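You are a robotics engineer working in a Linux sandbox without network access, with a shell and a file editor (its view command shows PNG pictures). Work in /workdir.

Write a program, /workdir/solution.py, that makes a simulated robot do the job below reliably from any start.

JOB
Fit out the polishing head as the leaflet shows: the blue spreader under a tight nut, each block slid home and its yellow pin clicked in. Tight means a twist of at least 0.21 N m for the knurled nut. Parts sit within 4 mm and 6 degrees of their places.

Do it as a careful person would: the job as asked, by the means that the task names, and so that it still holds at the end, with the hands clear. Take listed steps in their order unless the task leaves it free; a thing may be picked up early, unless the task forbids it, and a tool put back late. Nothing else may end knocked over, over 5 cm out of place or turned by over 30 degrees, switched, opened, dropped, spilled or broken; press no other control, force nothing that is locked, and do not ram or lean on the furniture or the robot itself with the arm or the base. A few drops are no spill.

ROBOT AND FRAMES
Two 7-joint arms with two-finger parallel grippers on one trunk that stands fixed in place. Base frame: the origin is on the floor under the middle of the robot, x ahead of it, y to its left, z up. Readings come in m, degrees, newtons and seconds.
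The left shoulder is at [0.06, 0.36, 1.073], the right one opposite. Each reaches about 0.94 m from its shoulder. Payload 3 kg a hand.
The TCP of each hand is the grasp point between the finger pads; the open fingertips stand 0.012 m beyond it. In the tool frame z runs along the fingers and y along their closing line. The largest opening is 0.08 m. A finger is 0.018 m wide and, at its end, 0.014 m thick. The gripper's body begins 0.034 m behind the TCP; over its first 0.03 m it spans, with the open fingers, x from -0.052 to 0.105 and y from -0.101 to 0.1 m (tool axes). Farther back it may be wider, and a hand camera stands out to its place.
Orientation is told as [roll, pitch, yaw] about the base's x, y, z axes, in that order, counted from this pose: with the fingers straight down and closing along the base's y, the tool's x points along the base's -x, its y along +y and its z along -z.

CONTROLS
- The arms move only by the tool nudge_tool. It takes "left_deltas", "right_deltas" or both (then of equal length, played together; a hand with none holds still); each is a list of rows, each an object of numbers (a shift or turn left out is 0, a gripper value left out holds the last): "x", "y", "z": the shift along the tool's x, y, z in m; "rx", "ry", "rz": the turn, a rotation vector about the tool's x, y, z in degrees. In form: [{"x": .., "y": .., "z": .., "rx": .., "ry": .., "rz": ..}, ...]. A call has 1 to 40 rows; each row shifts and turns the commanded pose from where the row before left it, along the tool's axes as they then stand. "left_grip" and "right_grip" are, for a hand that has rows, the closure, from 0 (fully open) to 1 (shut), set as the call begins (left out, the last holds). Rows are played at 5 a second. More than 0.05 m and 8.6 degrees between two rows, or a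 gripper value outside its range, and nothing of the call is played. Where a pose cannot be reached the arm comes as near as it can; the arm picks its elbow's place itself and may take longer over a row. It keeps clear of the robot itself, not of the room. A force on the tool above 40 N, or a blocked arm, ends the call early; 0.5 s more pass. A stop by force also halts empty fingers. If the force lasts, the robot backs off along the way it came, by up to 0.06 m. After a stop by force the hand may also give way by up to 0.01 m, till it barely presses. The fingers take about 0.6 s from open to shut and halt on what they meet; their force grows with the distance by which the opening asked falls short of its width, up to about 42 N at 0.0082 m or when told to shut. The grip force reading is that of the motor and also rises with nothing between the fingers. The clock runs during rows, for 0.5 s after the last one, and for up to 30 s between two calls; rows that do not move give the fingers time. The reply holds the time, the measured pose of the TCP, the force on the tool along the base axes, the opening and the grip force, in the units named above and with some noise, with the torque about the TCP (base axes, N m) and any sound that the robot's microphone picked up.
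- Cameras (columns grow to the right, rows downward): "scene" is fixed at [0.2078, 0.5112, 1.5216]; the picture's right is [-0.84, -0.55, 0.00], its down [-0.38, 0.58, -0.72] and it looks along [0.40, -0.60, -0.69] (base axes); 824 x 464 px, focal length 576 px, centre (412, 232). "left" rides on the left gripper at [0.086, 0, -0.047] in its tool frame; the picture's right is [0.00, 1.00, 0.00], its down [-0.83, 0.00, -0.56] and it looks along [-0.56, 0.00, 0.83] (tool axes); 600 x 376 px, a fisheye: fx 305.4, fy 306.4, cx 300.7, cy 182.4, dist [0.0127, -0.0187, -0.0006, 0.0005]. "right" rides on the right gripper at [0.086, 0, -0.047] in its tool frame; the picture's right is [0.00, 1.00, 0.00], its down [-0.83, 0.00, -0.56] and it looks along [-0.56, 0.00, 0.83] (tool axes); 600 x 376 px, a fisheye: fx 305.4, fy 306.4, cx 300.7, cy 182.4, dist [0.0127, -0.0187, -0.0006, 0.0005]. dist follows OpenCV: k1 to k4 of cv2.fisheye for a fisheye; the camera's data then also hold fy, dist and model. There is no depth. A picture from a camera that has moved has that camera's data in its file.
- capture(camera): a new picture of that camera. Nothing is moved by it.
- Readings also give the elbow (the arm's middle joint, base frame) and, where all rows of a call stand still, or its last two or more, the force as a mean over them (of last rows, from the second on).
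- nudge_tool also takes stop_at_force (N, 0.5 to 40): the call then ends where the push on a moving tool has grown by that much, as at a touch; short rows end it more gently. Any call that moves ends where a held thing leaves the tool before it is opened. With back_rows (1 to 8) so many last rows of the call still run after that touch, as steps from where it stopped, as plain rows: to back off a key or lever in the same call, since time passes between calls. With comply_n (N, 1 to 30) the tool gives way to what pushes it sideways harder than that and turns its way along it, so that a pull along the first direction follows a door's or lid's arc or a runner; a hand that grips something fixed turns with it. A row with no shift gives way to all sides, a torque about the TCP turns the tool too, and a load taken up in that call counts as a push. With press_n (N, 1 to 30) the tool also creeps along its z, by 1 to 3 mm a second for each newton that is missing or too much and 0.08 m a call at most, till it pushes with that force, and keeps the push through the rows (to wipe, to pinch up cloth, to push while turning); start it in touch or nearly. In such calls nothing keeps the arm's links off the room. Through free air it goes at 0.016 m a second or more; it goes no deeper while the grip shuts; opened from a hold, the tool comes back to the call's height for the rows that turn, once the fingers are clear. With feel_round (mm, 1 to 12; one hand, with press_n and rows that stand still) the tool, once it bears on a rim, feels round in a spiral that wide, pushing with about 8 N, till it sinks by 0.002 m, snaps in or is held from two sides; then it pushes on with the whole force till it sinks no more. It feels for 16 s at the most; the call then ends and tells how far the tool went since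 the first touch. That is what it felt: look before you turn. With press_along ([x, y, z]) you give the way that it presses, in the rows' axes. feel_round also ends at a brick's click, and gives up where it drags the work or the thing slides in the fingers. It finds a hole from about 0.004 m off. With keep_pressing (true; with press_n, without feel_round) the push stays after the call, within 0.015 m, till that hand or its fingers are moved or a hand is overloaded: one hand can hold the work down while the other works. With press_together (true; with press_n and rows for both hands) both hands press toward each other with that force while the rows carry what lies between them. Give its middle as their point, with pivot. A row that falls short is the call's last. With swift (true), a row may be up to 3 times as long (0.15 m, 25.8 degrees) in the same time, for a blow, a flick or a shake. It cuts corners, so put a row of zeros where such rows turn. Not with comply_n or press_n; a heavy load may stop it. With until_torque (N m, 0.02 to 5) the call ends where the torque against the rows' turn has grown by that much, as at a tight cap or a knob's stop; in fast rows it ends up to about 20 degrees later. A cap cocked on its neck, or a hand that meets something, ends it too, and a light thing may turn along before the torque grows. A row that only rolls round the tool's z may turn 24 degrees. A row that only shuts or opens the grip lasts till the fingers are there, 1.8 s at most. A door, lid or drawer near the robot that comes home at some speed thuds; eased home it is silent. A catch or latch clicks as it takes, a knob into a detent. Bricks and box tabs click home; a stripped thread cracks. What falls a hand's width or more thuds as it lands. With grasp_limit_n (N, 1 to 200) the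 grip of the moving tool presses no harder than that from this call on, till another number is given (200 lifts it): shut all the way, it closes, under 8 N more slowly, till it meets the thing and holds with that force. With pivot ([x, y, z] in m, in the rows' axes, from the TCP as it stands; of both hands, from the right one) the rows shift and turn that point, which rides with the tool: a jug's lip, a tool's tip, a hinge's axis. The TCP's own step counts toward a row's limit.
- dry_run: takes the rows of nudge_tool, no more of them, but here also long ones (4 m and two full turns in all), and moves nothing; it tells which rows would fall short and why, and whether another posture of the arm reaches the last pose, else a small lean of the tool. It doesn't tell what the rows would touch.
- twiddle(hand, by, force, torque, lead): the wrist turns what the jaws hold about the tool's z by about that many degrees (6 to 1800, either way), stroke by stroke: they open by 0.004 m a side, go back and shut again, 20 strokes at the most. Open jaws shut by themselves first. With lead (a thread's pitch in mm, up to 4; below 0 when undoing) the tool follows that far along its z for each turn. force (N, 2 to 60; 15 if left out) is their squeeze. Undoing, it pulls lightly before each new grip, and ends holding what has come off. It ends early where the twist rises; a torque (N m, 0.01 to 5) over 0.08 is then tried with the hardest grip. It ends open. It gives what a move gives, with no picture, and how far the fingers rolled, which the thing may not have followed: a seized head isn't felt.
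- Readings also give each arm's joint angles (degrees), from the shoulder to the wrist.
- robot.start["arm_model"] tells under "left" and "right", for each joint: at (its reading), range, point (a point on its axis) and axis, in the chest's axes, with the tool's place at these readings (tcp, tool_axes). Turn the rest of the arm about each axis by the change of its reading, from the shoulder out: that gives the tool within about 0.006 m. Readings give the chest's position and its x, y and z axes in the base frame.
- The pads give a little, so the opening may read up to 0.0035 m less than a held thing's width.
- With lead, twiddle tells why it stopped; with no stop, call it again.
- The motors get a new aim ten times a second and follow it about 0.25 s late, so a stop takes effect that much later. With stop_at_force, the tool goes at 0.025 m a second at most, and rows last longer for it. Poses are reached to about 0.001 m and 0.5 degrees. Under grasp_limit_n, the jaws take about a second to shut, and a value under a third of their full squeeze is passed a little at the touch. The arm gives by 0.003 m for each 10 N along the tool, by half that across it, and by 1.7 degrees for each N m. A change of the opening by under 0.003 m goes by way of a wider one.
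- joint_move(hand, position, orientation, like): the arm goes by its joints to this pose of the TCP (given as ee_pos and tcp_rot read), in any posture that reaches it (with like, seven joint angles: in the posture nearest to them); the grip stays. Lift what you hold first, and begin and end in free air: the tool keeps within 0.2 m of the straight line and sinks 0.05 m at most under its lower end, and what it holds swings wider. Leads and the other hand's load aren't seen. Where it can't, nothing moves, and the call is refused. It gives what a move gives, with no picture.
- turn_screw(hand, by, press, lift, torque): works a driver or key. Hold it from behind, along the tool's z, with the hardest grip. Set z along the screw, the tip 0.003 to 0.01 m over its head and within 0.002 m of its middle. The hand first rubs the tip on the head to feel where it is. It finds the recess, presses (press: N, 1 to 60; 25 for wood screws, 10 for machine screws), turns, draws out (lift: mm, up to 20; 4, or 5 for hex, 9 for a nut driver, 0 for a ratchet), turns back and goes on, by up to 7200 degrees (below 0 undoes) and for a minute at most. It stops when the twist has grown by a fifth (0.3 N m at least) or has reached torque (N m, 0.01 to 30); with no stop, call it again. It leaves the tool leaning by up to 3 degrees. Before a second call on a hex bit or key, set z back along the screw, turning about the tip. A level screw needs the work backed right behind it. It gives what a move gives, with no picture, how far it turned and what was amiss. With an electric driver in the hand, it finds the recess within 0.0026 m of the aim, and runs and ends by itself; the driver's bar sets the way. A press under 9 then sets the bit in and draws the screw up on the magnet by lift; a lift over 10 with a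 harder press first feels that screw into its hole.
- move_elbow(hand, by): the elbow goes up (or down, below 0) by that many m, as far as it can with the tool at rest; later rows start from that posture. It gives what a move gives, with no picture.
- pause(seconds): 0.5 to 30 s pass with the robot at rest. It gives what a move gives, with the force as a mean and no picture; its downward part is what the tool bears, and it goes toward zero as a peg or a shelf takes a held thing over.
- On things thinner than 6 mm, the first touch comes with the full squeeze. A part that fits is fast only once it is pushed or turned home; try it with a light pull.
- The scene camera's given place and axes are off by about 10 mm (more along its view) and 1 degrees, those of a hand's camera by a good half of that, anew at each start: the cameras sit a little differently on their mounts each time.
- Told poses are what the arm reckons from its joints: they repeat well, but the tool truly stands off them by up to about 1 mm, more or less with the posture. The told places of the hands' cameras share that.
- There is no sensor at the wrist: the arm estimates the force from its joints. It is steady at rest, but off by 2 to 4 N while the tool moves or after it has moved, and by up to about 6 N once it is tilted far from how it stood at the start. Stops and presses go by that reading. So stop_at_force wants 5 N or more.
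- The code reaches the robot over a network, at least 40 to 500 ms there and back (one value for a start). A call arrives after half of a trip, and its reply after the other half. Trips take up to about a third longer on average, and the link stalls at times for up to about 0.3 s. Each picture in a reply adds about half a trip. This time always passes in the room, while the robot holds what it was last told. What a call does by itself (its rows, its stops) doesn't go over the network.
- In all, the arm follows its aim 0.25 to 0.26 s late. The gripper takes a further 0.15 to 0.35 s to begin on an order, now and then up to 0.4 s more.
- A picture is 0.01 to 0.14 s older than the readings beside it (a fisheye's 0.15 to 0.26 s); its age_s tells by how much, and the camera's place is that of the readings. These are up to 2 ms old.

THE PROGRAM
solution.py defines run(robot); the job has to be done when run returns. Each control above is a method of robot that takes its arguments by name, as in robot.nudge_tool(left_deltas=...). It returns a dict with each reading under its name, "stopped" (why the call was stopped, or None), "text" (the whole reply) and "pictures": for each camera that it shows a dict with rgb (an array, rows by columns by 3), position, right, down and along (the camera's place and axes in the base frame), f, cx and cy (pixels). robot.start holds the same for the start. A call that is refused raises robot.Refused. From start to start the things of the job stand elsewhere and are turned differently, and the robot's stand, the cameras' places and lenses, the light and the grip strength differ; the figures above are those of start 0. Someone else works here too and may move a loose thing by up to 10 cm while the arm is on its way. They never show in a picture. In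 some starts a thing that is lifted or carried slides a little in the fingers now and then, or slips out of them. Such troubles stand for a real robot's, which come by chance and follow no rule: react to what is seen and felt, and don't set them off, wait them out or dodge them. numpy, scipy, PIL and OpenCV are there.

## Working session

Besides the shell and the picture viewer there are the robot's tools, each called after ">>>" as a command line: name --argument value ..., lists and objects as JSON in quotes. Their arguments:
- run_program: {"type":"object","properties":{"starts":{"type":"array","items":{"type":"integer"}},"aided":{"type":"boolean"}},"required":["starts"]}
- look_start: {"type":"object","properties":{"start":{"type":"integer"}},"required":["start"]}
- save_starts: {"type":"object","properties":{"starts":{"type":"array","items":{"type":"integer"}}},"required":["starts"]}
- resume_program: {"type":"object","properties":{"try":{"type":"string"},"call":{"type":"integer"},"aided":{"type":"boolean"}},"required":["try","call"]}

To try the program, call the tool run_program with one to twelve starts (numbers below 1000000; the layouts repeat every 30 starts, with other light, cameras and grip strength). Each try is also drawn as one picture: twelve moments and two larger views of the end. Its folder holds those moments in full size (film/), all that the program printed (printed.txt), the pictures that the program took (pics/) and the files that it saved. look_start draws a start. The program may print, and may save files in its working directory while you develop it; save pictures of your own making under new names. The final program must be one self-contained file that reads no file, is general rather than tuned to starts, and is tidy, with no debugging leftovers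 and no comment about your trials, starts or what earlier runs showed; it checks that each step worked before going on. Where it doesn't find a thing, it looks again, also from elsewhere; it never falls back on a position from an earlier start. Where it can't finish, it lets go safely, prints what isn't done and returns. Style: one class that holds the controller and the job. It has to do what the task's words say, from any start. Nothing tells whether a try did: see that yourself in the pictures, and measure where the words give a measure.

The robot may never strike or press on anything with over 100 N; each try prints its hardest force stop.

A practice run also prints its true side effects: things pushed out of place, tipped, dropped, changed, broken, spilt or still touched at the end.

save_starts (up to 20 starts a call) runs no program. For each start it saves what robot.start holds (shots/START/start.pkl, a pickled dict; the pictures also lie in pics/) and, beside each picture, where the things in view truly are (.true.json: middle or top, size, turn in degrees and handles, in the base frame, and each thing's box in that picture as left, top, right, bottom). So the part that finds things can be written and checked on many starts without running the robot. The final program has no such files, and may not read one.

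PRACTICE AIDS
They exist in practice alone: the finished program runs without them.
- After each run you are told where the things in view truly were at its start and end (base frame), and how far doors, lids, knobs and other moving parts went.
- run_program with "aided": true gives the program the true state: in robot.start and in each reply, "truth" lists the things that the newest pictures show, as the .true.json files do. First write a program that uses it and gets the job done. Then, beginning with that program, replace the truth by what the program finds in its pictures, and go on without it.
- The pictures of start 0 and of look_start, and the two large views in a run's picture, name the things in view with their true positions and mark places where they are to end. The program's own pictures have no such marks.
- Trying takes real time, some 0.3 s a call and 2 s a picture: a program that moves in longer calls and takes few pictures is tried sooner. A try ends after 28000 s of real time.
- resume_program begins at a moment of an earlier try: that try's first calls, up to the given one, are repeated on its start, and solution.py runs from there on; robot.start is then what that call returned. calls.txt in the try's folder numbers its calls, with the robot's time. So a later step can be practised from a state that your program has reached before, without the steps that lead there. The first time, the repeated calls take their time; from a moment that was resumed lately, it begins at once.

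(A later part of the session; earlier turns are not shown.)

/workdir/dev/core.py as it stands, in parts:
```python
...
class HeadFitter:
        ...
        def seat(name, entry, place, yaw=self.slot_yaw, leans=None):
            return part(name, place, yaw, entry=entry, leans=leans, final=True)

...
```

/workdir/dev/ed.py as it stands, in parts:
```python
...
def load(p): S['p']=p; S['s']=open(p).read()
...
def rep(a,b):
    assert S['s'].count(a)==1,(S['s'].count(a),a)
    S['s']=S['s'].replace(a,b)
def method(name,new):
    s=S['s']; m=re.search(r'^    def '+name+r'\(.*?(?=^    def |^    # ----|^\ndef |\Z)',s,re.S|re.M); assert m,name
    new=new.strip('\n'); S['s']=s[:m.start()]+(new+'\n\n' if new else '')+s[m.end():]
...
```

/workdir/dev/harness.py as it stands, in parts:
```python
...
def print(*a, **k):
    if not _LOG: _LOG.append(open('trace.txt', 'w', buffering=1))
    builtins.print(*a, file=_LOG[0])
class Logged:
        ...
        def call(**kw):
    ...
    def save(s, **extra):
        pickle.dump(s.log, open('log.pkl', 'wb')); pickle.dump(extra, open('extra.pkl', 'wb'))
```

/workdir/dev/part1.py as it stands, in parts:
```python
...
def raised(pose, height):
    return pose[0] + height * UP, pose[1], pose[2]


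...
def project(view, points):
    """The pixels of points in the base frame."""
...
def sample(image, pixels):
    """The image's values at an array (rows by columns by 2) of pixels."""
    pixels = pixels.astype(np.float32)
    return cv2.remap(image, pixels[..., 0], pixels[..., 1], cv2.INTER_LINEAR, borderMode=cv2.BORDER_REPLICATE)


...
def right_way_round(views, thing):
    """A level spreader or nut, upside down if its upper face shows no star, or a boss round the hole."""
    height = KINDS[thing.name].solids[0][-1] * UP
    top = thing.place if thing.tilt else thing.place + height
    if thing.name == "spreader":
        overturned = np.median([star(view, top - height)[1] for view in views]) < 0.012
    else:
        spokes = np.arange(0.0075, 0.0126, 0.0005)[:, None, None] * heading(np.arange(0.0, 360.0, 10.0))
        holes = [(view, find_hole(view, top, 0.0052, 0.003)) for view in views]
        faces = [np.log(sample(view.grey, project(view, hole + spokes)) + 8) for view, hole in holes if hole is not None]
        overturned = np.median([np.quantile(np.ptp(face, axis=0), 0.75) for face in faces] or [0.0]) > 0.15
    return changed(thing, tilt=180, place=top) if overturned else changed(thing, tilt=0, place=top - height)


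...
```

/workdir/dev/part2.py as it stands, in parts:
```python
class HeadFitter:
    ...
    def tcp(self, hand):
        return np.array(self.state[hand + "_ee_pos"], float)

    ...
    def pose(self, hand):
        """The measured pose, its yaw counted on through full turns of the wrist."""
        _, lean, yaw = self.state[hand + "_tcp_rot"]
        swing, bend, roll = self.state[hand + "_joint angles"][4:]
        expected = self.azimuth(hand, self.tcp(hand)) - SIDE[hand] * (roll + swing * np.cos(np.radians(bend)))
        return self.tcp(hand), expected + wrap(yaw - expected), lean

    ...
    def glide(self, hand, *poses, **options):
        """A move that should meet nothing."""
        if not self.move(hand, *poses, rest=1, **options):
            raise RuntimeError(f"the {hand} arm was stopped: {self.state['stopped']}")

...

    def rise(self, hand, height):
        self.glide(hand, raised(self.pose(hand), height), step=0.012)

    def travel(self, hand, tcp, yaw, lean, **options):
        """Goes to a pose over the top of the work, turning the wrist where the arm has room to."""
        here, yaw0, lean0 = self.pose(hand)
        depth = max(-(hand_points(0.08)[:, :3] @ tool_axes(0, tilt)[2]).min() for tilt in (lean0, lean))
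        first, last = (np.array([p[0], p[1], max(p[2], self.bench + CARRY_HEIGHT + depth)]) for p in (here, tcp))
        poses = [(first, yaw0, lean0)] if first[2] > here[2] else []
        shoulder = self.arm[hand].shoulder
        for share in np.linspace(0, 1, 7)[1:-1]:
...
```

View /workdir/v/a.png

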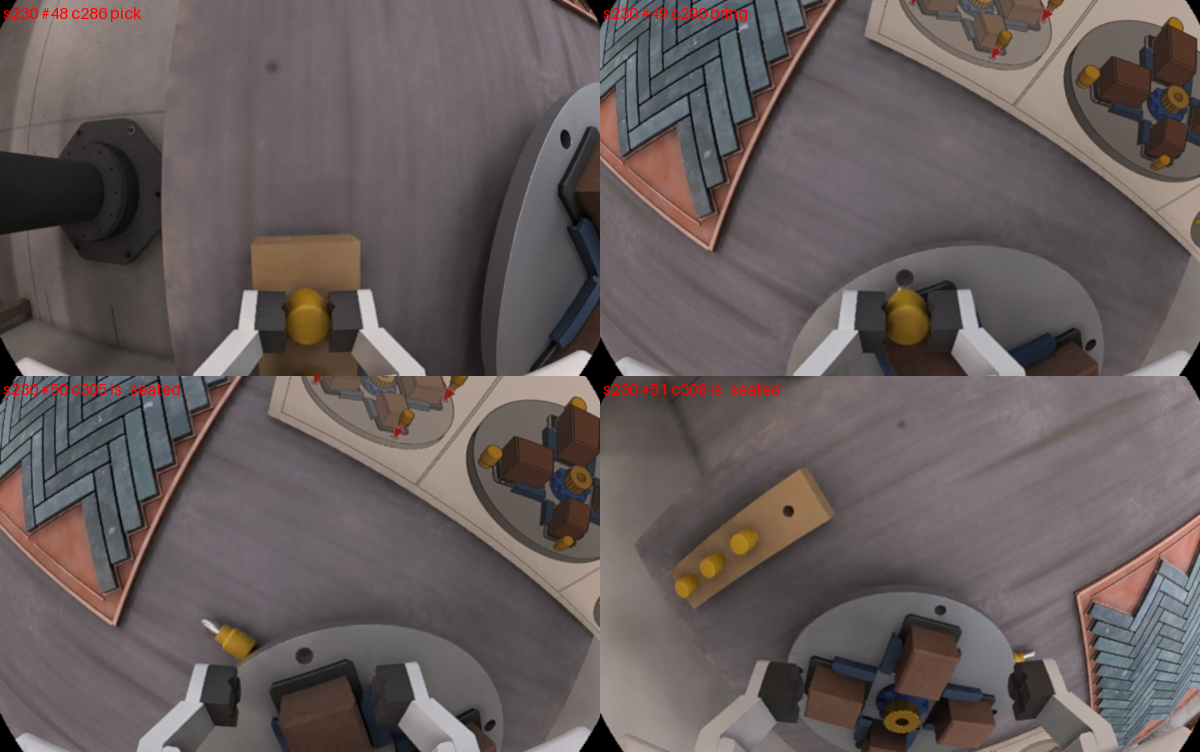

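```bash
cd /workdir/dev; cat > t46.py <<'E'
import re,glob,sys
for run in sys.argv[1:]:
  for f in sorted(glob.glob(f'/workdir/runs/{run}_start*/trace.txt')):
    lines=open(f).read().split('\n'); inpin=False
    for i,l in enumerate(lines):
        if l.startswith('> fit_pin'):
            inpin=True; lean=re.search(r'lean(-?\d+)',l).group(1); out=[]; z0=None; seat=re.search(r'seat \[(.*?)\]',l).group(1)
        elif inpin and l.startswith('< bring'):
            p=[float(x) for x in re.search(r'\[(.*?)\]',l).group(1).split()]; z0=p[2]
        elif inpin and z0 and re.search(r'^\s+\[\d+\] nudge',l):
            q=[float(x) for x in re.search(r't[\d.]+ \[(.*?)\]',l).group(1).split(',')]
            t=float(re.search(r' t([\d.]+) ',l).group(1))
            if 'feel_round' in l:
                n=re.search(r'press_n: ([\d.]+)',l).group(1)
                out.append(f"FR{n[:-2]} z{1000*(q[2]-z0):.1f} d({1000*(q[0]-p[0]):.1f},{1000*(q[1]-p[1]):.1f}) {t-tl:.0f}s {'CLICK' if 'snap' in l else ''}{' STRETCH' if 'stretched' in l else ''}")
            elif 'stop_at_force: 6.0' in l and not out: out.append(f"touch{1000*(q[2]-z0):.1f}")
            elif 'press_n: 28' in l: out.append(f"P28 {'CLICK' if 'snap' in l else 'none'}")
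            tl=t
        elif inpin and (l.startswith('< is_seated') or l.startswith('Trouble')):
            inpin=False; print(f.split('/')[3], 'lean',lean, seat[:14], ' | '.join(out), '=>', l[:40])
E
python3 t46.py 019 020 023 > /tmp/pins.txt; wc -l /tmp/pins.txt; grep -c "FR20.*CLICK" /tmp/pins.txt; grep -v "FR20[^|]*CLICK =>" /tmp/pins.txt | cut -c1-190
```

```text
92 /tmp/pins.txt
74
019_start200 lean 40 0.8623 0.0419  touch8.7 | FR8 z3.9 d(2.4,1.5) 11s  STRETCH | P28 CLICK => < is_seated = True
019_start200 lean 30  0.8622 -0.091 touch11.0 | FR8 z1.3 d(-1.2,-0.6) 7s CLICK => < is_seated = True
019_start201 lean 30  0.861  -0.058 touch5.5 | FR8 z0.2 d(0.7,-0.3) 8s CLICK => < is_seated = True
019_start205 lean 30  0.8617 -0.058 touch10.5 | FR8 z1.8 d(-1.1,-0.2) 8s  | P28 CLICK => < is_seated = True
019_start214 lean 30  0.8617 -0.008 touch8.2 | FR8 z1.9 d(0.2,-0.5) 8s CLICK STRETCH => < is_seated = True
019_start214 lean 15  0.8621 -0.141 touch11.1 | FR8 z1.0 d(-0.2,0.8) 8s CLICK => < is_seated = True
019_start215 lean 35  0.8621 -0.008 touch10.7 | FR8 z0.0 d(-1.0,-2.0) 8s CLICK => < is_seated = True
019_start215 lean 20  0.862  -0.141 touch7.4 | FR8 z-0.1 d(0.3,-0.5) 8s CLICK STRETCH => < is_seated = True
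019_start219 lean 30  0.8634 -0.059 touch8.1 | FR8 z3.1 d(-1.0,-0.6) 8s CLICK => < is_seated = True
023_start222 lean 20 0.812  0.0421  touch5.4 | FR8 z0.5 d(-0.3,-0.5) 8s CLICK => < is_seated = True
023_start223 lean 40 0.8611 0.0415  touch11.5 | FR8 z5.0 d(2.4,2.4) 6s  | P28 CLICK => < is_seated = True
023_start223 lean 30  0.8612 -0.091 touch5.6 | FR8 z0.5 d(1.2,0.3) 5s CLICK => < is_seated = True
023_start225 lean 30  0.3793 -0.141 touch4.9 | FR8 z1.2 d(-1.0,-0.2) 8s CLICK => < is_seated = True
023_start229 lean 30  0.8603 -0.057 touch5.1 | FR8 z-0.1 d(0.1,-1.2) 10s CLICK => < is_seated = True
023_start230 lean 35 0.8603 0.0416  touch12.6 | FR8 z8.3 d(2.3,2.0) 17s  STRETCH | P28 none => < is_seated = False
023_start230 lean 45 0.8603 0.0416  touch11.3 | FR8 z4.9 d(3.4,1.7) 5s  | P28 CLICK => < is_seated = True
023_start230 lean 30  0.8602 -0.091 touch5.4 | FR8 z0.7 d(1.9,-0.9) 7s CLICK => < is_seated = True
023_start231 lean 30  0.8614 -0.057 touch5.6 | FR8 z-0.1 d(-0.6,-2.5) 10s CLICK => < is_seated = True
```

```bash
cd /workdir/runs; grep -h "out of reach" 01[6-9]_*/trace.txt 02*_*/trace.txt | wc -l; grep -H "out of reach" 019_*/trace.txt 02*_*/trace.txt | sed -E 's#/trace.txt:##; s/F\[.*e\[[^]]*\]//; s/(left|right) hand out of reach, approached as far as the arm can//' | cut -c1-300
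```

```text
38
019_start200  [285] nudge l {deltas: 5, press_n: 8.0, feel_round: 3.0} t509.1 [0.8646, 0.0438, 0.7952] [1.6, 38.9, -149.6]  STOP:stopped in row 5 (left hand): it sank and bears again, or is held from two sides; the commanded pose is now th {'': 'row 5 (row 5: the arm is stretched; short by 0.0 m and
019_start201  [22] nudge l {deltas: 19, grip: 0.0} t49.8 [0.6522, -0.0262, 0.9452] [0.0, 24.4, -32.3]   {'': 'row 18 (row 18: the arm is stretched; short by 0.011 m and 1.0 degrees)'}
019_start205  [22] nudge l {deltas: 19, grip: 0.0} t45.4 [0.6528, -0.024, 0.947] [0.0, 24.5, -32.2]   {'': 'row 18 (row 18: the arm is stretched; short by 0.011 m and 1.0 degrees)'}
019_start213  [22] nudge l {deltas: 25, grip: 0.0} t49.8 [0.6396, -0.0565, 0.9563] [-0.3, 22.4, -31.4]   {'': 'row 22 (row 22: the arm is stretched; short by 0.006 m and 1.0 degrees)'}
019_start214  [379] nudge r {deltas: 5, press_n: 8.0, feel_round: 3.0} t768.5 [0.862, -0.0095, 0.7903] [-0.4, 30.2, -135.1]  STOP:stopped in row 5 (right hand): it sank and bears again, or is held from two sides; the commanded pose is now t {'': 'row 5 (row 5: the arm is stretched; short by 0.0 m an
019_start215  [284] nudge r {deltas: 5, press_n: 8.0, feel_round: 3.0} t565.0 [0.8621, -0.1418, 0.7863] [0.7, 19.2, 141.2]  STOP:stopped in row 5 (right hand): it sank and bears again, or is held from two sides; the commanded pose is now t {'': 'row 5 (row 5: the arm is stretched; short by 0.0 m and
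019_start217  [22] nudge l {deltas: 19, grip: 0.0} t50.1 [0.6084, -0.088, 0.9487] [0.0, 24.0, -37.2]   {'': 'row 18 (row 18: the arm is stretched; short by 0.032 m and 3.0 degrees)'}
019_start219  [22] nudge l {deltas: 19, grip: 0.0} t44.8 [0.6531, -0.0254, 0.9472] [0.1, 24.3, -32.2]   {'': 'row 18 (row 18: the arm is stretched; short by 0.012 m and 1.0 degrees)'}
021_start201  [22] nudge l {deltas: 19, grip: 0.0} t49.3 [0.6525, -0.026, 0.9455] [-0.1, 24.4, -32.5]   {'': 'row 18 (row 18: the arm is stretched; short by 0.011 m and 1.0 degrees)'}
022_start201  [22] nudge l {deltas: 19, grip: 0.0} t50.2 [0.6522, -0.025, 0.9455] [0.0, 24.5, -32.3]   {'': 'row 18 (row 18: the arm is stretched; short by 0.011 m and 1.0 degrees)'}
023_start221  [22] nudge l {deltas: 19, grip: 0.0} t49.0 [0.6442, -0.0412, 0.9482] [-0.2, 23.7, -32.1]   {'': 'row 18 (row 18: the arm is stretched; short by 0.041 m and 4.0 degrees)'}
023_start226  [22] nudge l {deltas: 25, grip: 0.0} t44.5 [0.6387, -0.0564, 0.9548] [-0.3, 22.6, -31.5]   {'': 'row 22 (row 22: the arm is stretched; short by 0.005 m and 1.0 degrees)'}
023_start229  [22] nudge l {deltas: 19, grip: 0.0} t43.0 [0.6554, -0.0216, 0.9452] [0.1, 24.4, -31.9]   {'': 'row 18 (row 18: the arm is stretched; short by 0.012 m and 1.0 degrees)'}
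023_start230  [294] nudge l {deltas: 5, press_n: 8.0, feel_round: 3.0} t593.1 [0.8628, 0.0433, 0.7956] [1.5, 34.4, -151.1]   {'': 'row 5 (row 5: the arm is stretched; short by 0.0 m and 0.0 degrees)', 'the left tool went since the first touch': [0.0011, 0.0017, -0.0037]}
023_start230  [296] nudge l {deltas: 5} t596.1 [0.8629, 0.0434, 0.7959] [1.6, 34.3, -150.9]   {'': 'row 1 (row 1: the arm is stretched; short by 0.007 m and 3.0 degrees)'}
023_start230  [356] nudge r {deltas: 5, press_n: 8.0, feel_round: 3.0} t729.4 [0.8617, 0.0413, 0.7924] [-0.9, 44.8, -136.9]  STOP:stopped in row 5 (right hand): it sank and bears again, or is held from two sides; the commanded pose is now t {'': 'row 5 (row 5: joint 2 at its end (1 is at the shoulde
023_start231  [22] nudge l {deltas: 19, grip: 0.0} t42.3 [0.6534, -0.0233, 0.9451] [0.2, 24.6, -32.1]   {'': 'row 18 (row 18: the arm is stretched; short by 0.011 m and 1.0 degrees)'}
```

```bash
cd /workdir/dev; cat exp2.py | head -120; cat mk.sh; cat ed.py
```

```text
def run(robot):
    import time
    R = Logged(robot); f = HeadFitter(R); t0 = time.process_time()
    try:
        f.run()
    except Exception:
        traceback.print_exc(file=_LOG[0]); builtins.print(traceback.format_exc()[-300:])
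    finally:
        print('head', f.head, f.slot_yaw, f.head_for, 'cpu', time.process_time() - t0)
        R.save(head=f.head, slot_yaw=f.slot_yaw, mount=f.mount, neutral=f.neutral, head_for=f.head_for)
#!/bin/bash
# mk.sh [exp.py]: builds core.py and solution.py (with the dev harness when an experiment file is given)
cd /workdir/dev; cat part1.py part2.py > core.py
if [ -n "$1" ]; then cat core.py harness.py wrap.py $1 > ../solution.py; else cp core.py ../solution.py; fi
"""tiny edit helpers: from ed import *; load('part2.py'); rep(a,b); method(name,new); func(name,new); save()"""
import re
S={}
def load(p): S['p']=p; S['s']=open(p).read()
def save(): open(S['p'],'w').write(S['s'])
def rep(a,b):
    assert S['s'].count(a)==1,(S['s'].count(a),a)
    S['s']=S['s'].replace(a,b)
def method(name,new):
    s=S['s']; m=re.search(r'^    def '+name+r'\(.*?(?=^    def |^    # ----|^\ndef |\Z)',s,re.S|re.M); assert m,name
    new=new.strip('\n'); S['s']=s[:m.start()]+(new+'\n\n' if new else '')+s[m.end():]
def func(name,new):
    s=S['s']; m=re.search(r'^def '+name+r'\(.*?(?=^def |^@|^# |^[A-Z]|\Z)',s,re.S|re.M); assert m,name
    new=new.strip('\n'); S['s']=s[:m.start()]+(new+'\n\n\n' if new else '')+s[m.end():]
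```

```bash
cd /workdir/dev; cp part1.py part1_023.py; cp part2.py part2_023.py; python3 - <<'E'
import sys; sys.path.insert(0,'/workdir/dev')
from ed import *
load('part2.py')
method('rise','''
    def rise(self, hand, height):
        """Takes a hand straight up. After a push at the end of its reach, the arm may need a second call."""
        goal = raised(self.pose(hand), height)
        for _ in range(3):
            self.glide(hand, goal, step=0.012)
            if self.tcp(hand)[2] > goal[0][2] - 0.4 * height:
                return
        raise RuntimeError(f"the {hand} arm could not rise")
''')
save()
load('part1.py')
rep('''        faces = [np.log(sample(view.grey, project(view, hole + spokes)) + 8) for view, hole in holes if hole is not None]
''','''        faces = [np.log(sample(view.grey, project(view, hole + spokes)) + 8)
                 for view, hole in holes if hole is not None]
''')
save()
E
./mk.sh; awk 'length>120' ../solution.py; python3 - <<'E'
import ast,re
s=open('/workdir/solution.py').read()
t=ast.parse(s)
names=[]
for n in ast.walk(t):
    if isinstance(n,(ast.FunctionDef,)): names.append(n.name)
for n in t.body:
    if isinstance(n,ast.Assign):
        for x in ast.walk(n.targets[0]):
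            if isinstance(x,ast.Name): names.append(x.id)
    if isinstance(n,(ast.Import,ast.ImportFrom)):
        names+= [a.asname or a.name for a in n.names]
for k in names:
    if len(re.findall(r'\b'+k+r'\b',s))<2: print('unused',k)
for a in set(re.findall(r'self\.(\w+)',s)):
    if len(re.findall(r'self\.'+a+r'\b',s))<2 and not re.search('def '+a,s): print('attr once',a)
# unused args / locals
for f in ast.walk(t):
    if isinstance(f,ast.FunctionDef):
        loads={x.id for x in ast.walk(f) if isinstance(x,ast.Name) and isinstance(x.ctx,ast.Load)}
        stores={x.id for x in ast.walk(f) if isinstance(x,ast.Name) and isinstance(x.ctx,ast.Store)}|{a.arg for a in f.args.args}
        u=stores-loads-{'_','self'}
        if u: print(f.name,u)
E
cat harness.py | head -120; cat wrap.py
```

```text
unused __init__


# ======================= dev harness =======================
import pickle, traceback, builtins
_LOG = []
def print(*a, **k):
    if not _LOG: _LOG.append(open('trace.txt', 'w', buffering=1))
    builtins.print(*a, file=_LOG[0])
class Logged:
    def __init__(s, robot):
        s._r = robot; s.start = robot.start; s.Refused = robot.Refused; s.log = []; s.n = 0; s.tag = ''; s.quiet = False
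    def __getattr__(s, name):
        f = getattr(s._r, name)
        def call(**kw):
            r = f(**kw); s.n += 1
            h = kw.get('hand') or kw.get('camera') or ('left' if 'left_deltas' in kw else 'right')
            if name == 'capture':
                s.log.append(dict(tag=f'c{s.n} {s.tag}', cam=h, pic=r['pictures'][h], truth=r.get('truth'), state={k: v for k, v in r.items() if k not in ('pictures', 'truth', 'text')}))
                print(f'  [{s.n}] pic#{len(s.log)-1} {h}')
            elif name != 'dry_run':
                o = {k: (len(v) if k.endswith('deltas') else (round(v, 3) if isinstance(v, float) else v)) for k, v in kw.items() if k not in ('hand', 'press_along', 'position', 'orientation', 'like', 'pivot')}
                extra = {k: v for k, v in r.items() if k not in s.start and k != 'truth' and 'mean force' not in k and 'allow a turn' not in k and not k.startswith(('stopped', 'stops so'))}
                print(f"  [{s.n}] {name[:5]} {h[0]} {str(o).replace(chr(39),'').replace('right_','').replace('left_','')} t{r['time']} {r[h+'_ee_pos']} {r[h+'_tcp_rot']} F{r[h+'_contact_force']} Tz{r[h+'_torque'][2]} w{r[h+'_grip_width']} q{[round(q) for q in r[h+'_joint angles']]} e{[round(q,2) for q in r[h+'_elbow']]}", ('STOP:' + r['stopped'][:110]) if r['stopped'] else '', extra or '')
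            return r
        return call
    def save(s, **extra):
        pickle.dump(s.log, open('log.pkl', 'wb')); pickle.dump(extra, open('extra.pkl', 'wb'))

def _show(x):
    if isinstance(x, Record):
        if hasattr(x, 'thing'): return f"<{x.thing.name}@{np.round(x.thing.place,4)} y{x.thing.yaw:.0f} t{x.thing.tilt:.0f} {x.hand} lean{x.lean:.0f} off{np.round(x.offset,3)} turn{x.turn} way{x.way} sw{x.sweep:.3f} w{x.width} cost{x.cost:.0f} yaws {x.pick_yaw:.0f}>{x.place_yaw:.0f} seat {np.round(x.seat.place,4)} t{x.seat.tilt} final={x.seat.final}>"
        if hasattr(x, 'rgb'): return 'view'
        if hasattr(x, 'entry'): return f"<seat {x.name} {np.round(x.place,4)}" + (f" s{x.score:.2f}>" if hasattr(x, 'score') else '>')
        if hasattr(x, 'score'): return f"<{x.name}@{np.round(x.place,4)} y{x.yaw:.1f} t{x.tilt:.0f} s{x.score:.2f}>"
        return 'rec'
    if isinstance(x, np.ndarray): return str(np.round(x, 4))
    if isinstance(x, (tuple, list)): return '(' + ', '.join(map(_show, x)) + ')'
    if isinstance(x, float): return f'{x:.4f}'
    return str(x)
def _wrap(name):
    f = getattr(HeadFitter, name)
    def g(self, *a, **k):
        old = self.robot.tag; self.robot.tag = name
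        if name in _LOUD: print(f'> {name}', *map(_show, a[1:3] if name == 'examine' else a[:1]))
        try:
            r = f(self, *a, **k)
        except Exception as e:
            print(f'! {name}: {e!r}'); raise
        finally:
            self.robot.tag = old
        if r is not None: print(f'< {name} =', _show(r))
        return r
    setattr(HeadFitter, name, g)
_LOUD = ['find_head', 'calibrate', 'pick', 'set_down', 'fit_spreader', 'fit_nut', 'fit_block', 'fit_pin', 'recover', 'inspect', 'press_pin', 'examine', 'secure', 'turn_over']
for _n in _LOUD + ['bring', 'survey', 'tighten', 'is_seated']:
    if hasattr(HeadFitter, _n): _wrap(_n)
_measure, _sag, _locate = measure, sag, locate
def measure(views, guess, *a, **k):
    r = _measure(views, guess, *a, **k)
    import sys
    if sys._getframe(1).f_code.co_name in ('pick', 'shows_seated'): print(f'    measure {_show(r)}')
    return r
def sag(view, thing):
    r = _sag(view, thing); print(f'    sag {r:.4f}'); return r
def locate(*a):
    r = _locate(*a); print(f'    locate {_show(r)}'); return r
```

```bash
cd /workdir/dev; ./mk.sh exp2.py; python3 -c "import ast;ast.parse(open('/workdir/solution.py').read())"
```

```text
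(no output)
```

>>> run_program --starts '[232,233,234,235,236,237,238,239,240,241,242,243]' --aided false

```text
start 232: the program ran to its end; ended at 594 s after 344 calls; force stops 0; side effects: none; picture: runs/024_start232/film.png
truly, at the start (base frame, m): water spreader middle [0.573, -0.219, 0.724], turned 82.0 degrees; abrasive block middle [0.534, 0.358, 0.738], turned 120.0 degrees; abrasive block middle [0.515, -0.003, 0.738], turned -95.0 degrees; abrasive block middle [0.513, 0.133, 0.738], turned -167.0 degrees; abrasive block middle [0.672, 0.05, 0.738], turned 7.0 degrees; knurled nut middle [0.603, 0.253, 0.728], turned 148.0 degrees; locking pin middle [0.443, -0.117, 0.747], turned -86.0 degrees; locking pin middle [0.446, -0.157, 0.747], turned -86.0 degrees; locking pin middle [0.449, -0.197, 0.747], turned -86.0 degrees; locking pin middle [0.451, -0.237, 0.747], turned -86.0 degrees; laid stone strip middle [0.703, 0.152, 0.728], turned 44.0 degrees; laid stone strip middle [0.727, 0.151, 0.728], turned 44.0 degrees; laid stone strip middle [0.716, 0.204, 0.728], turned -46.0 degrees; pin rack middle [0.447, -0.177, 0.731], turned -86.0 degrees; laid stone strip middle [0.751, 0.151, 0.728], turned 44.0 degrees; laid stone strip middle [0.74, 0.203, 0.728], turned -46.0 degrees
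truly, at the end (base frame, m): water spreader middle [0.645, -0.074, 0.773], turned 90.0 degrees; abrasive block middle [0.605, -0.034, 0.782], turned 135.0 degrees; abrasive block middle [0.686, -0.115, 0.782], turned -45.0 degrees; abrasive block middle [0.685, -0.034, 0.782], turned 45.0 degrees; abrasive block middle [0.605, -0.116, 0.782], turned 45.0 degrees; knurled nut middle [0.645, -0.075, 0.786], turned -152.0 degrees; locking pin middle [0.711, -0.009, 0.769], turned 98.0 degrees; locking pin middle [0.711, -0.142, 0.769], turned 8.0 degrees; locking pin middle [0.578, -0.142, 0.769], turned -60.0 degrees; locking pin middle [0.578, -0.009, 0.769], turned -172.0 degrees; pin rack middle [0.447, -0.177, 0.731], turned -86.0 degrees

start 233: the program ran to its end; ended at 973 s after 549 calls; force stops 0; side effects: none; picture: runs/024_start233/film.png
truly, at the start (base frame, m): water spreader middle [0.771, 0.295, 0.724], turned -33.0 degrees; abrasive block middle [0.613, 0.012, 0.738], turned 17.0 degrees; abrasive block middle [0.598, 0.234, 0.738], turned -16.0 degrees; abrasive block middle [0.724, 0.146, 0.738], turned 82.0 degrees; abrasive block middle [0.688, 0.299, 0.738], turned 46.0 degrees; knurled nut middle [0.704, 0.216, 0.728], turned 144.0 degrees; locking pin middle [0.623, -0.1, 0.747], turned -96.0 degrees; locking pin middle [0.619, -0.14, 0.747], turned -96.0 degrees; locking pin middle [0.615, -0.18, 0.747], turned -96.0 degrees; locking pin middle [0.611, -0.22, 0.747], turned -96.0 degrees; pin rack middle [0.617, -0.16, 0.731], turned -96.0 degrees; laid stone strip middle [0.858, 0.362, 0.728], turned 44.0 degrees; laid stone strip middle [0.855, 0.257, 0.728], turned 44.0 degrees; laid stone strip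 middle [0.868, 0.309, 0.728], turned -46.0 degrees; laid stone strip middle [0.881, 0.362, 0.728], turned 44.0 degrees; laid stone strip middle [0.879, 0.256, 0.728], turned 44.0 degrees
truly, at the end (base frame, m): water spreader middle [0.794, -0.075, 0.773], turned -142.0 degrees; abrasive block middle [0.835, -0.116, 0.782], turned 135.0 degrees; abrasive block middle [0.836, -0.035, 0.782], turned 45.0 degrees; abrasive block middle [0.755, -0.034, 0.782], turned -45.0 degrees; abrasive block middle [0.755, -0.116, 0.782], turned 45.0 degrees; knurled nut middle [0.795, -0.075, 0.786], turned -26.0 degrees; locking pin middle [0.861, -0.009, 0.77], turned 91.0 degrees; locking pin middle [0.729, -0.009, 0.769], turned -171.0 degrees; locking pin middle [0.728, -0.142, 0.769], turned -65.0 degrees; locking pin middle [0.862, -0.142, 0.77], turned 18.0 degrees; pin rack middle [0.617, -0.16, 0.731], turned -96.0 degrees

start 234: the program ran to its end; ended at 583 s after 336 calls; force stops 0; side effects: none; picture: runs/024_start234/film.png
truly, at the start (base frame, m): water spreader middle [0.734, 0.004, 0.724], turned -130.0 degrees; abrasive block middle [0.531, -0.014, 0.738], turned 44.0 degrees; abrasive block middle [0.612, 0.092, 0.738], turned -91.0 degrees; abrasive block middle [0.508, 0.204, 0.738], turned 22.0 degrees; abrasive block middle [0.591, 0.201, 0.738], turned -73.0 degrees; knurled nut middle [0.618, 0.021, 0.728], turned -84.0 degrees; locking pin middle [0.575, -0.1, 0.747], turned -80.0 degrees; locking pin middle [0.582, -0.139, 0.747], turned -80.0 degrees; locking pin middle [0.589, -0.178, 0.747], turned -80.0 degrees; locking pin middle [0.596, -0.218, 0.747], turned -80.0 degrees; pin rack middle [0.586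, -0.159, 0.731], turned -80.0 degrees; laid stone strip middle [0.755, 0.207, 0.728], turned 44.0 degrees; laid stone strip middle [0.766, 0.154, 0.728], turned -46.0 degrees; laid stone strip middle [0.753, 0.102, 0.728], turned 44.0 degrees; laid stone strip middle [0.779, 0.207, 0.728], turned 44.0 degrees; laid stone strip middle [0.768, 0.259, 0.728], turned -46.0 degrees
truly, at the end (base frame, m): water spreader middle [0.695, -0.126, 0.773], turned 0.0 degrees; abrasive block middle [0.736, -0.084, 0.782], turned -135.0 degrees; abrasive block middle [0.655, -0.084, 0.782], turned 135.0 degrees; abrasive block middle [0.735, -0.166, 0.782], turned 135.0 degrees; abrasive block middle [0.654, -0.165, 0.782], turned -135.0 degrees; knurled nut middle [0.695, -0.125, 0.786], turned 64.0 degrees; locking pin middle [0.761, -0.191, 0.769], turned 75.0 degrees; locking pin middle [0.629, -0.191, 0.769], turned -43.0 degrees; locking pin middle [0.628, -0.058, 0.769], turned -148.0 degrees; locking pin middle [0.762, -0.058, 0.769], turned 94.0 degrees; pin rack middle [0.585, -0.158, 0.731], turned -80.0 degrees

start 235: the program ran to its end; ended at 649 s after 369 calls; force stops 0; side effects: none; picture: runs/024_start235/film.png
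truly, at the start (base frame, m): water spreader middle [0.635, 0.215, 0.724], turned 163.0 degrees; abrasive block middle [0.732, 0.03, 0.738], turned 107.0 degrees; abrasive block middle [0.605, 0.086, 0.738], turned -94.0 degrees; abrasive block middle [0.679, 0.296, 0.738], turned 10.0 degrees; abrasive block middle [0.763, 0.183, 0.738], turned -132.0 degrees; knurled nut middle [0.67, 0.143, 0.728], turned 52.0 degrees; locking pin middle [0.675, -0.135, 0.747], turned -112.0 degrees; locking pin middle [0.66, -0.172, 0.747], turned -112.0 degrees; locking pin middle [0.645, -0.209, 0.747], turned -112.0 degrees; locking pin middle [0.63, -0.246, 0.747], turned -112.0 degrees; pin rack middle [0.652, -0.19, 0.731], turned -112.0 degrees
truly, at the end (base frame, m): water spreader middle [0.794, -0.125, 0.773], turned 89.0 degrees; abrasive block middle [0.836, -0.165, 0.782], turned -45.0 degrees; abrasive block middle [0.835, -0.084, 0.782], turned 45.0 degrees; abrasive block middle [0.754, -0.085, 0.782], turned 135.0 degrees; abrasive block middle [0.754, -0.166, 0.782], turned -135.0 degrees; knurled nut middle [0.795, -0.125, 0.786], turned -147.0 degrees; locking pin middle [0.729, -0.191, 0.769], turned -77.0 degrees; locking pin middle [0.728, -0.059, 0.769], turned -179.0 degrees; locking pin middle [0.861, -0.192, 0.769], turned 2.0 degrees; locking pin middle [0.861, -0.059, 0.77], turned 92.0 degrees; pin rack middle [0.652, -0.19, 0.731], turned -112.0 degrees

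start 236: the program ran to its end; ended at 643 s after 387 calls; force stops 0; side effects: none; picture: runs/024_start236/film.png
truly, at the start (base frame, m): water spreader middle [0.72, 0.291, 0.724], turned 34.0 degrees; abrasive block middle [0.608, -0.049, 0.738], turned -61.0 degrees; abrasive block middle [0.608, 0.063, 0.738], turned -35.0 degrees; abrasive block middle [0.624, 0.197, 0.738], turned -62.0 degrees; abrasive block middle [0.693, 0.117, 0.738], turned -175.0 degrees; knurled nut middle [0.825, -0.002, 0.728], turned 166.0 degrees; locking pin middle [0.59, -0.128, 0.747], turned -89.0 degrees; locking pin middle [0.591, -0.168, 0.747], turned -89.0 degrees; locking pin middle [0.591, -0.208, 0.747], turned -89.0 degrees; locking pin middle [0.592, -0.248, 0.747], turned -89.0 degrees; pin rack middle [0.591, -0.188, 0.731], turned -89.0 degrees; laid stone strip middle [0.855, 0.207, 0.728], turned 44.0 degrees; laid stone strip middle [0.866, 0.154, 0.728], turned -46.0 degrees; laid stone strip middle [0.853, 0.102, 0.728], turned 44.0 degrees; laid stone strip middle [0.868, 0.259, 0.728], turned -46.0 degrees; laid stone strip middle [0.858, 0.312, 0.728], turned 44.0 degrees
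truly, at the end (base frame, m): water spreader middle [0.796, -0.125, 0.773], turned -45.0 degrees; abrasive block middle [0.835, -0.166, 0.782], turned -45.0 degrees; abrasive block middle [0.836, -0.085, 0.782], turned -135.0 degrees; abrasive block middle [0.755, -0.166, 0.782], turned 45.0 degrees; abrasive block middle [0.754, -0.085, 0.782], turned -45.0 degrees; knurled nut middle [0.795, -0.125, 0.786], turned -39.0 degrees; locking pin middle [0.861, -0.059, 0.77], turned 90.0 degrees; locking pin middle [0.729, -0.059, 0.769], turned -177.0 degrees; locking pin middle [0.729, -0.191, 0.769], turned -59.0 degrees; locking pin middle [0.861, -0.192, 0.769], turned 4.0 degrees; pin rack middle [0.591, -0.188, 0.731], turned -89.0 degrees

start 237: the program ran to its end; ended at 644 s after 378 calls; force stops 0; side effects: none; picture: runs/024_start237/film.png
truly, at the start (base frame, m): water spreader middle [0.584, -0.007, 0.724], turned 173.0 degrees; abrasive block middle [0.668, -0.038, 0.738], turned -76.0 degrees; abrasive block middle [0.643, 0.244, 0.738], turned -33.0 degrees; abrasive block middle [0.605, 0.151, 0.738], turned -2.0 degrees; abrasive block middle [0.726, 0.146, 0.738], turned -30.0 degrees; knurled nut middle [0.767, 0.256, 0.728], turned 81.0 degrees; locking pin middle [0.651, -0.139, 0.747], turned -80.0 degrees; locking pin middle [0.659, -0.178, 0.747], turned -80.0 degrees; locking pin middle [0.666, -0.218, 0.747], turned -80.0 degrees; locking pin middle [0.673, -0.257, 0.747], turned -80.0 degrees; pin rack middle [0.662, -0.198, 0.731], turned -80.0 degrees; laid stone strip middle [0.855, 0.207, 0.728], turned 44.0 degrees; laid stone strip middle [0.858, 0.312, 0.728], turned 44.0 degrees
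truly, at the end (base frame, m): water spreader middle [0.795, -0.125, 0.773], turned 135.0 degrees; abrasive block middle [0.836, -0.085, 0.782], turned 45.0 degrees; abrasive block middle [0.754, -0.165, 0.782], turned 45.0 degrees; abrasive block middle [0.835, -0.166, 0.782], turned -45.0 degrees; abrasive block middle [0.755, -0.084, 0.782], turned 135.0 degrees; knurled nut middle [0.795, -0.125, 0.786], turned -142.0 degrees; locking pin middle [0.728, -0.192, 0.769], turned -57.0 degrees; locking pin middle [0.728, -0.059, 0.769], turned -176.0 degrees; locking pin middle [0.861, -0.191, 0.769], turned 4.0 degrees; locking pin middle [0.862, -0.058, 0.77], turned 93.0 degrees

start 238: the program ran to its end; ended at 648 s after 381 calls; force stops 0; side effects: none; picture: runs/024_start238/film.png
truly, at the start (base frame, m): water spreader middle [0.789, -0.012, 0.724], turned 42.0 degrees; abrasive block middle [0.585, -0.2, 0.738], turned 22.0 degrees; abrasive block middle [0.484, 0.257, 0.738], turned -98.0 degrees; abrasive block middle [0.505, 0.107, 0.738], turned -111.0 degrees; abrasive block middle [0.636, 0.182, 0.738], turned -102.0 degrees; knurled nut middle [0.553, -0.023, 0.728], turned 145.0 degrees; locking pin middle [0.497, -0.141, 0.747], turned -88.0 degrees; locking pin middle [0.498, -0.181, 0.747], turned -88.0 degrees; locking pin middle [0.5, -0.221, 0.747], turned -88.0 degrees; locking pin middle [0.501, -0.261, 0.747], turned -88.0 degrees; pin rack middle [0.499, -0.201, 0.731], turned -88.0 degrees; laid stone strip middle [0.755, 0.207, 0.728], turned 44.0 degrees; laid stone strip middle [0.768, 0.259, 0.728], turned -46.0 degrees; laid stone strip middle [0.766, 0.154, 0.728], turned -46.0 degrees;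 laid stone strip middle [0.758, 0.312, 0.728], turned 44.0 degrees; laid stone strip middle [0.753, 0.102, 0.728], turned 44.0 degrees
truly, at the end (base frame, m): water spreader middle [0.695, -0.124, 0.773], turned -121.0 degrees; abrasive block middle [0.736, -0.085, 0.782], turned -135.0 degrees; abrasive block middle [0.655, -0.084, 0.782], turned 135.0 degrees; abrasive block middle [0.736, -0.166, 0.782], turned -45.0 degrees; abrasive block middle [0.654, -0.166, 0.782], turned 45.0 degrees; knurled nut middle [0.695, -0.125, 0.786], turned -68.0 degrees; locking pin middle [0.762, -0.058, 0.769], turned 89.0 degrees; locking pin middle [0.762, -0.192, 0.769], turned -5.0 degrees; locking pin middle [0.628, -0.058, 0.769], turned -175.0 degrees; locking pin middle [0.628, -0.192, 0.769], turned 67.0 degrees; pin rack middle [0.499, -0.201, 0.731], turned -88.0 degrees

start 239: the program ran to its end; ended at 734 s after 388 calls; force stops 0; side effects: none; picture: runs/024_start239/film.png
truly, at the start (base frame, m): water spreader middle [0.747, 0.101, 0.724], turned 121.0 degrees; abrasive block middle [0.615, 0.04, 0.738], turned 9.0 degrees; abrasive block middle [0.625, 0.14, 0.738], turned -46.0 degrees; abrasive block middle [0.742, 0.252, 0.738], turned 99.0 degrees; abrasive block middle [0.715, 0.347, 0.738], turned 109.0 degrees; knurled nut middle [0.626, 0.311, 0.728], turned -81.0 degrees; locking pin middle [0.607, -0.059, 0.747], turned -95.0 degrees; locking pin middle [0.604, -0.099, 0.747], turned -95.0 degrees; locking pin middle [0.6, -0.139, 0.747], turned -95.0 degrees; locking pin middle [0.597, -0.179, 0.747], turned -95.0 degrees; pin rack middle [0.602, -0.119, 0.731], turned -95.0 degrees
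truly, at the end (base frame, m): water spreader middle [0.795, -0.025, 0.773], turned 179.0 degrees; abrasive block middle [0.836, 0.016, 0.782], turned -136.0 degrees; abrasive block middle [0.837, -0.066, 0.782], turned -43.0 degrees; abrasive block middle [0.754, -0.066, 0.782], turned -135.0 degrees; abrasive block middle [0.755, 0.016, 0.782], turned 135.0 degrees; knurled nut middle [0.795, -0.025, 0.786], turned -73.0 degrees; locking pin middle [0.861, 0.041, 0.769], turned 73.0 degrees; locking pin middle [0.729, 0.041, 0.769], turned -95.0 degrees; locking pin middle [0.728, -0.092, 0.769], turned -64.0 degrees

start 240: the program ran to its end; ended at 711 s after 339 calls; force stops 0; side effects: none; picture: runs/024_start240/film.png
truly, at the start (base frame, m): water spreader middle [0.583, 0.011, 0.724], turned 8.0 degrees; abrasive block middle [0.647, -0.314, 0.738], turned -108.0 degrees; abrasive block middle [0.602, -0.1, 0.738], turned 158.0 degrees; abrasive block middle [0.644, 0.259, 0.738], turned -104.0 degrees; abrasive block middle [0.68, 0.07, 0.738], turned -49.0 degrees; knurled nut middle [0.611, 0.17, 0.728], turned -10.0 degrees; locking pin middle [0.555, -0.185, 0.747], turned -98.0 degrees; locking pin middle [0.55, -0.225, 0.747], turned -98.0 degrees; locking pin middle [0.544, -0.264, 0.747], turned -98.0 degrees; locking pin middle [0.538, -0.304, 0.747], turned -98.0 degrees; pin rack middle [0.547, -0.245, 0.731], turned -98.0 degrees; laid stone strip middle [0.803, 0.052, 0.728], turned 44.0 degrees; laid stone strip middle [0.805, 0.157, 0.728], turned 44.0 degrees; laid stone strip middle [0.816, 0.104, 0.728], turned -46.0 degrees; laid stone strip middle [0.827, 0.051, 0.728], turned 44.0 degrees;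 laid stone strip middle [0.829, 0.156, 0.728], turned 44.0 degrees
truly, at the end (base frame, m): water spreader middle [0.745, -0.175, 0.773], turned 0.0 degrees; abrasive block middle [0.786, -0.135, 0.782], turned 45.0 degrees; abrasive block middle [0.705, -0.134, 0.782], turned 135.0 degrees; abrasive block middle [0.704, -0.216, 0.782], turned 45.0 degrees; abrasive block middle [0.786, -0.216, 0.782], turned 135.0 degrees; knurled nut middle [0.745, -0.175, 0.786], turned 136.0 degrees; locking pin middle [0.812, -0.108, 0.769], turned 90.0 degrees; locking pin middle [0.811, -0.242, 0.769], turned 4.0 degrees; locking pin middle [0.678, -0.109, 0.769], turned -177.0 degrees; locking pin middle [0.678, -0.242, 0.769], turned -60.0 degrees; pin rack middle [0.547, -0.244, 0.731], turned -99.0 degrees

start 241: the program ran to its end; ended at 710 s after 413 calls; force stops 0; side effects: none; picture: runs/024_start241/film.png
truly, at the start (base frame, m): water spreader middle [0.679, 0.221, 0.724], turned -12.0 degrees; abrasive block middle [0.644, -0.011, 0.738], turned -11.0 degrees; abrasive block middle [0.744, 0.071, 0.738], turned 19.0 degrees; abrasive block middle [0.598, 0.203, 0.738], turned -27.0 degrees; abrasive block middle [0.772, 0.157, 0.741], turned 141.0 degrees; knurled nut middle [0.773, 0.27, 0.728], turned 168.0 degrees; locking pin middle [0.627, -0.144, 0.747], turned -80.0 degrees; locking pin middle [0.634, -0.184, 0.747], turned -80.0 degrees; locking pin middle [0.641, -0.223, 0.747], turned -80.0 degrees; locking pin middle [0.649, -0.262, 0.747], turned -80.0 degrees; pin rack middle [0.638, -0.203, 0.731], turned -80.0 degrees
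truly, at the end (base frame, m): water spreader middle [0.794, -0.125, 0.773], turned -45.0 degrees; abrasive block middle [0.835, -0.166, 0.782], turned 135.0 degrees; abrasive block middle [0.755, -0.084, 0.782], turned 135.0 degrees; abrasive block middle [0.835, -0.084, 0.782], turned 45.0 degrees; abrasive block middle [0.754, -0.166, 0.782], turned -135.0 degrees; knurled nut middle [0.795, -0.125, 0.786], turned -62.0 degrees; locking pin middle [0.729, -0.059, 0.769], turned -177.0 degrees; locking pin middle [0.728, -0.192, 0.769], turned -57.0 degrees; locking pin middle [0.862, -0.191, 0.769], turned 5.0 degrees; locking pin middle [0.861, -0.059, 0.77], turned 93.0 degrees; pin rack middle [0.637, -0.203, 0.731], turned -80.0 degrees

start 242: the program ran to its end; ended at 627 s after 348 calls; force stops 0; side effects: none; picture: runs/024_start242/film.png
truly, at the start (base frame, m): water spreader middle [0.689, 0.108, 0.724], turned -23.0 degrees; abrasive block middle [0.558, 0.091, 0.738], turned 29.0 degrees; abrasive block middle [0.653, 0.353, 0.738], turned -89.0 degrees; abrasive block middle [0.552, 0.332, 0.738], turned 13.0 degrees; abrasive block middle [0.574, 0.219, 0.738], turned -20.0 degrees; knurled nut middle [0.502, 0.169, 0.728], turned -152.0 degrees; locking pin middle [0.494, -0.035, 0.747], turned -64.0 degrees; locking pin middle [0.511, -0.071, 0.747], turned -64.0 degrees; locking pin middle [0.529, -0.107, 0.747], turned -64.0 degrees; locking pin middle [0.546, -0.143, 0.747], turned -64.0 degrees; pin rack middle [0.52, -0.089, 0.731], turned -64.0 degrees; laid stone strip middle [0.758, 0.412, 0.728], turned 44.0 degrees; laid stone strip middle [0.755, 0.307, 0.728], turned 44.0 degrees; laid stone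 strip middle [0.768, 0.359, 0.728], turned -46.0 degrees; laid stone strip middle [0.781, 0.412, 0.728], turned 44.0 degrees; laid stone strip middle [0.771, 0.464, 0.728], turned -46.0 degrees
truly, at the end (base frame, m): water spreader middle [0.696, -0.025, 0.773], turned 44.0 degrees; abrasive block middle [0.735, -0.066, 0.782], turned 135.0 degrees; abrasive block middle [0.655, -0.066, 0.782], turned 45.0 degrees; abrasive block middle [0.654, 0.015, 0.782], turned -45.0 degrees; abrasive block middle [0.736, 0.015, 0.782], turned -135.0 degrees; knurled nut middle [0.695, -0.025, 0.786], turned -68.0 degrees; locking pin middle [0.761, 0.041, 0.769], turned -154.0 degrees; locking pin middle [0.762, -0.092, 0.769], turned 11.0 degrees; locking pin middle [0.629, 0.041, 0.769], turned -170.0 degrees; locking pin middle [0.628, -0.092, 0.769], turned -36.0 degrees; pin rack middle [0.52, -0.089, 0.731], turned -64.0 degrees

start 243: the program ran to its end; ended at 683 s after 378 calls; force stops 0; side effects: none; picture: runs/024_start243/film.png
truly, at the start (base frame, m): water spreader middle [0.712, -0.1, 0.724], turned 25.0 degrees; abrasive block middle [0.662, -0.18, 0.738], turned -28.0 degrees; abrasive block middle [0.605, -0.042, 0.738], turned 0.0 degrees; abrasive block middle [0.621, 0.074, 0.738], turned 58.0 degrees; abrasive block middle [0.726, 0.143, 0.738], turned 31.0 degrees; knurled nut middle [0.731, 0.052, 0.728], turned 109.0 degrees; locking pin middle [0.647, -0.259, 0.747], turned -97.0 degrees; locking pin middle [0.642, -0.298, 0.747], turned -97.0 degrees; locking pin middle [0.637, -0.338, 0.747], turned -97.0 degrees; locking pin middle [0.632, -0.378, 0.747], turned -97.0 degrees; pin rack middle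 [0.639, -0.318, 0.731], turned -97.0 degrees
truly, at the end (base frame, m): water spreader middle [0.795, -0.224, 0.773], turned 135.0 degrees; abrasive block middle [0.754, -0.185, 0.782], turned -45.0 degrees; abrasive block middle [0.835, -0.266, 0.782], turned 135.0 degrees; abrasive block middle [0.835, -0.184, 0.782], turned -135.0 degrees; abrasive block middle [0.754, -0.266, 0.782], turned -135.0 degrees; knurled nut middle [0.795, -0.225, 0.786], turned -103.0 degrees; locking pin middle [0.861, -0.159, 0.769], turned 89.0 degrees; locking pin middle [0.728, -0.158, 0.769], turned -174.0 degrees; locking pin middle [0.729, -0.292, 0.769], turned -56.0 degrees; locking pin middle [0.861, -0.291, 0.769], turned 5.0 degrees; pin rack middle [0.639, -0.318, 0.731], turned -97.0 degrees
```

```bash
cd /workdir/dev; cat tr.sh; ./tr.sh 024 | cut -c1-220; tail -3 ../runs/024_start239/trace.txt | cut -c1-300
```

```text
#!/bin/bash
# tr.sh RUN : troubles per start
for d in /workdir/runs/$1_*; do echo "== ${d##*/} $(grep -o 'cpu [0-9]*' $d/trace.txt)"; awk '/^  \[[0-9]+\]/{c=$1} /^Trouble|^Giving|^Not fitted|^Traceback|locate|pick = False|left the tool|passed its limit|blocked|heard.: \[?.(thud|crack)/{ if ($0 ~ /^  \[/) {match($0,/STOP:.*/); print "   ",c,substr($0,RSTART,120)} else if ($0 !~ /^!|Error/) print "   ",c,substr($0,1,130)}' $d/trace.txt; done
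== 024_start232 cpu 9
== 024_start233 cpu 36
    [52] STOP:stopped in row 16 (left hand): the held thing left the tool; the commanded pose is now the measured one {'heard': '
    [52] Trouble: the left arm was stopped: stopped in row 16 (left hand): the held thing left the tool; the commanded pose is now the meas
    [66]     locate <spreader@[0.7791 0.1822 0.7194] y10.5 t0 s0.93>
    [103]     locate <spreader@[0.616  0.103  0.7194] y-0.1 t0 s0.93>
    [168] STOP:stopped in row 9 (right hand): the held thing left the tool; the commanded pose is now the measured one {'heard': '
    [168] Trouble: the right arm was stopped: stopped in row 9 (right hand): the held thing left the tool; the commanded pose is now the mea
    [184]     locate <nut@[0.6156 0.105  0.7194] y0.0 t0 s0.96>
    [189] < pick = False
    [203]     locate <nut@[0.5765 0.1646 0.7194] y0.0 t0 s0.96>
    [220] STOP:stopped in row 15 (right hand): the held thing left the tool; the commanded pose is now the measured one {'heard': 
    [220] Trouble: the right arm was stopped: stopped in row 15 (right hand): the held thing left the tool; the commanded pose is now the me
    [236]     locate <nut@[0.6297 0.1076 0.7194] y0.0 t0 s0.96>
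    [378] STOP:stopped in row 40 (left hand): the held thing left the tool; the commanded pose is now the measured one {'heard': '
    [378] Trouble: the left arm was stopped: stopped in row 40 (left hand): the held thing left the tool; the commanded pose is now the meas
    [392]     locate <block@[0.7205 0.0426 0.7194] y-2.2 t0 s0.94>
== 024_start234 cpu 11
== 024_start235 cpu 10
== 024_start236 cpu 12
== 024_start237 cpu 10
    [41] < pick = False
== 024_start238 cpu 13
    [80]     locate <block@[0.4844 0.2581 0.719 ] y81.4 t0 s0.97>
== 024_start239 cpu 11
== 024_start240 cpu 8
== 024_start241 cpu 10
== 024_start242 cpu 9
    [62] < pick = False
== 024_start243 cpu 17
    [171] STOP:stopped in row 8 (right hand): the held thing left the tool; the commanded pose is now the measured one 
    [171] Trouble: the right arm was stopped: stopped in row 8 (right hand): the held thing left the tool; the commanded pose is now the mea
    [185]     locate <block@[ 0.605  -0.0413  0.7195] y22.0 t0 s0.95>
    [188] < pick = False
    [200]     locate <block@[ 0.6573 -0.0271  0.7195] y23.2 t0 s0.94>
  [388] joint r {} t733.9 [0.3897, -0.36, 1.053] [0.1, -0.2, -0.2] F[-0.2, 0.3, 0.1] Tz-0.05 w0.0798 q[1, -39, -1, 158, 0, 61, 0] e[-0.08, -0.36, 1.37]  
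The polishing head is fitted out.
head [ 0.79598827 -0.02436232  0.76400948] 44.96995570754023 {'right': array([ 0.79598827, -0.02436232,  0.76400948]), 'left': array([ 0.79511951, -0.02516295,  0.76386952])} cpu 11.56358642
```

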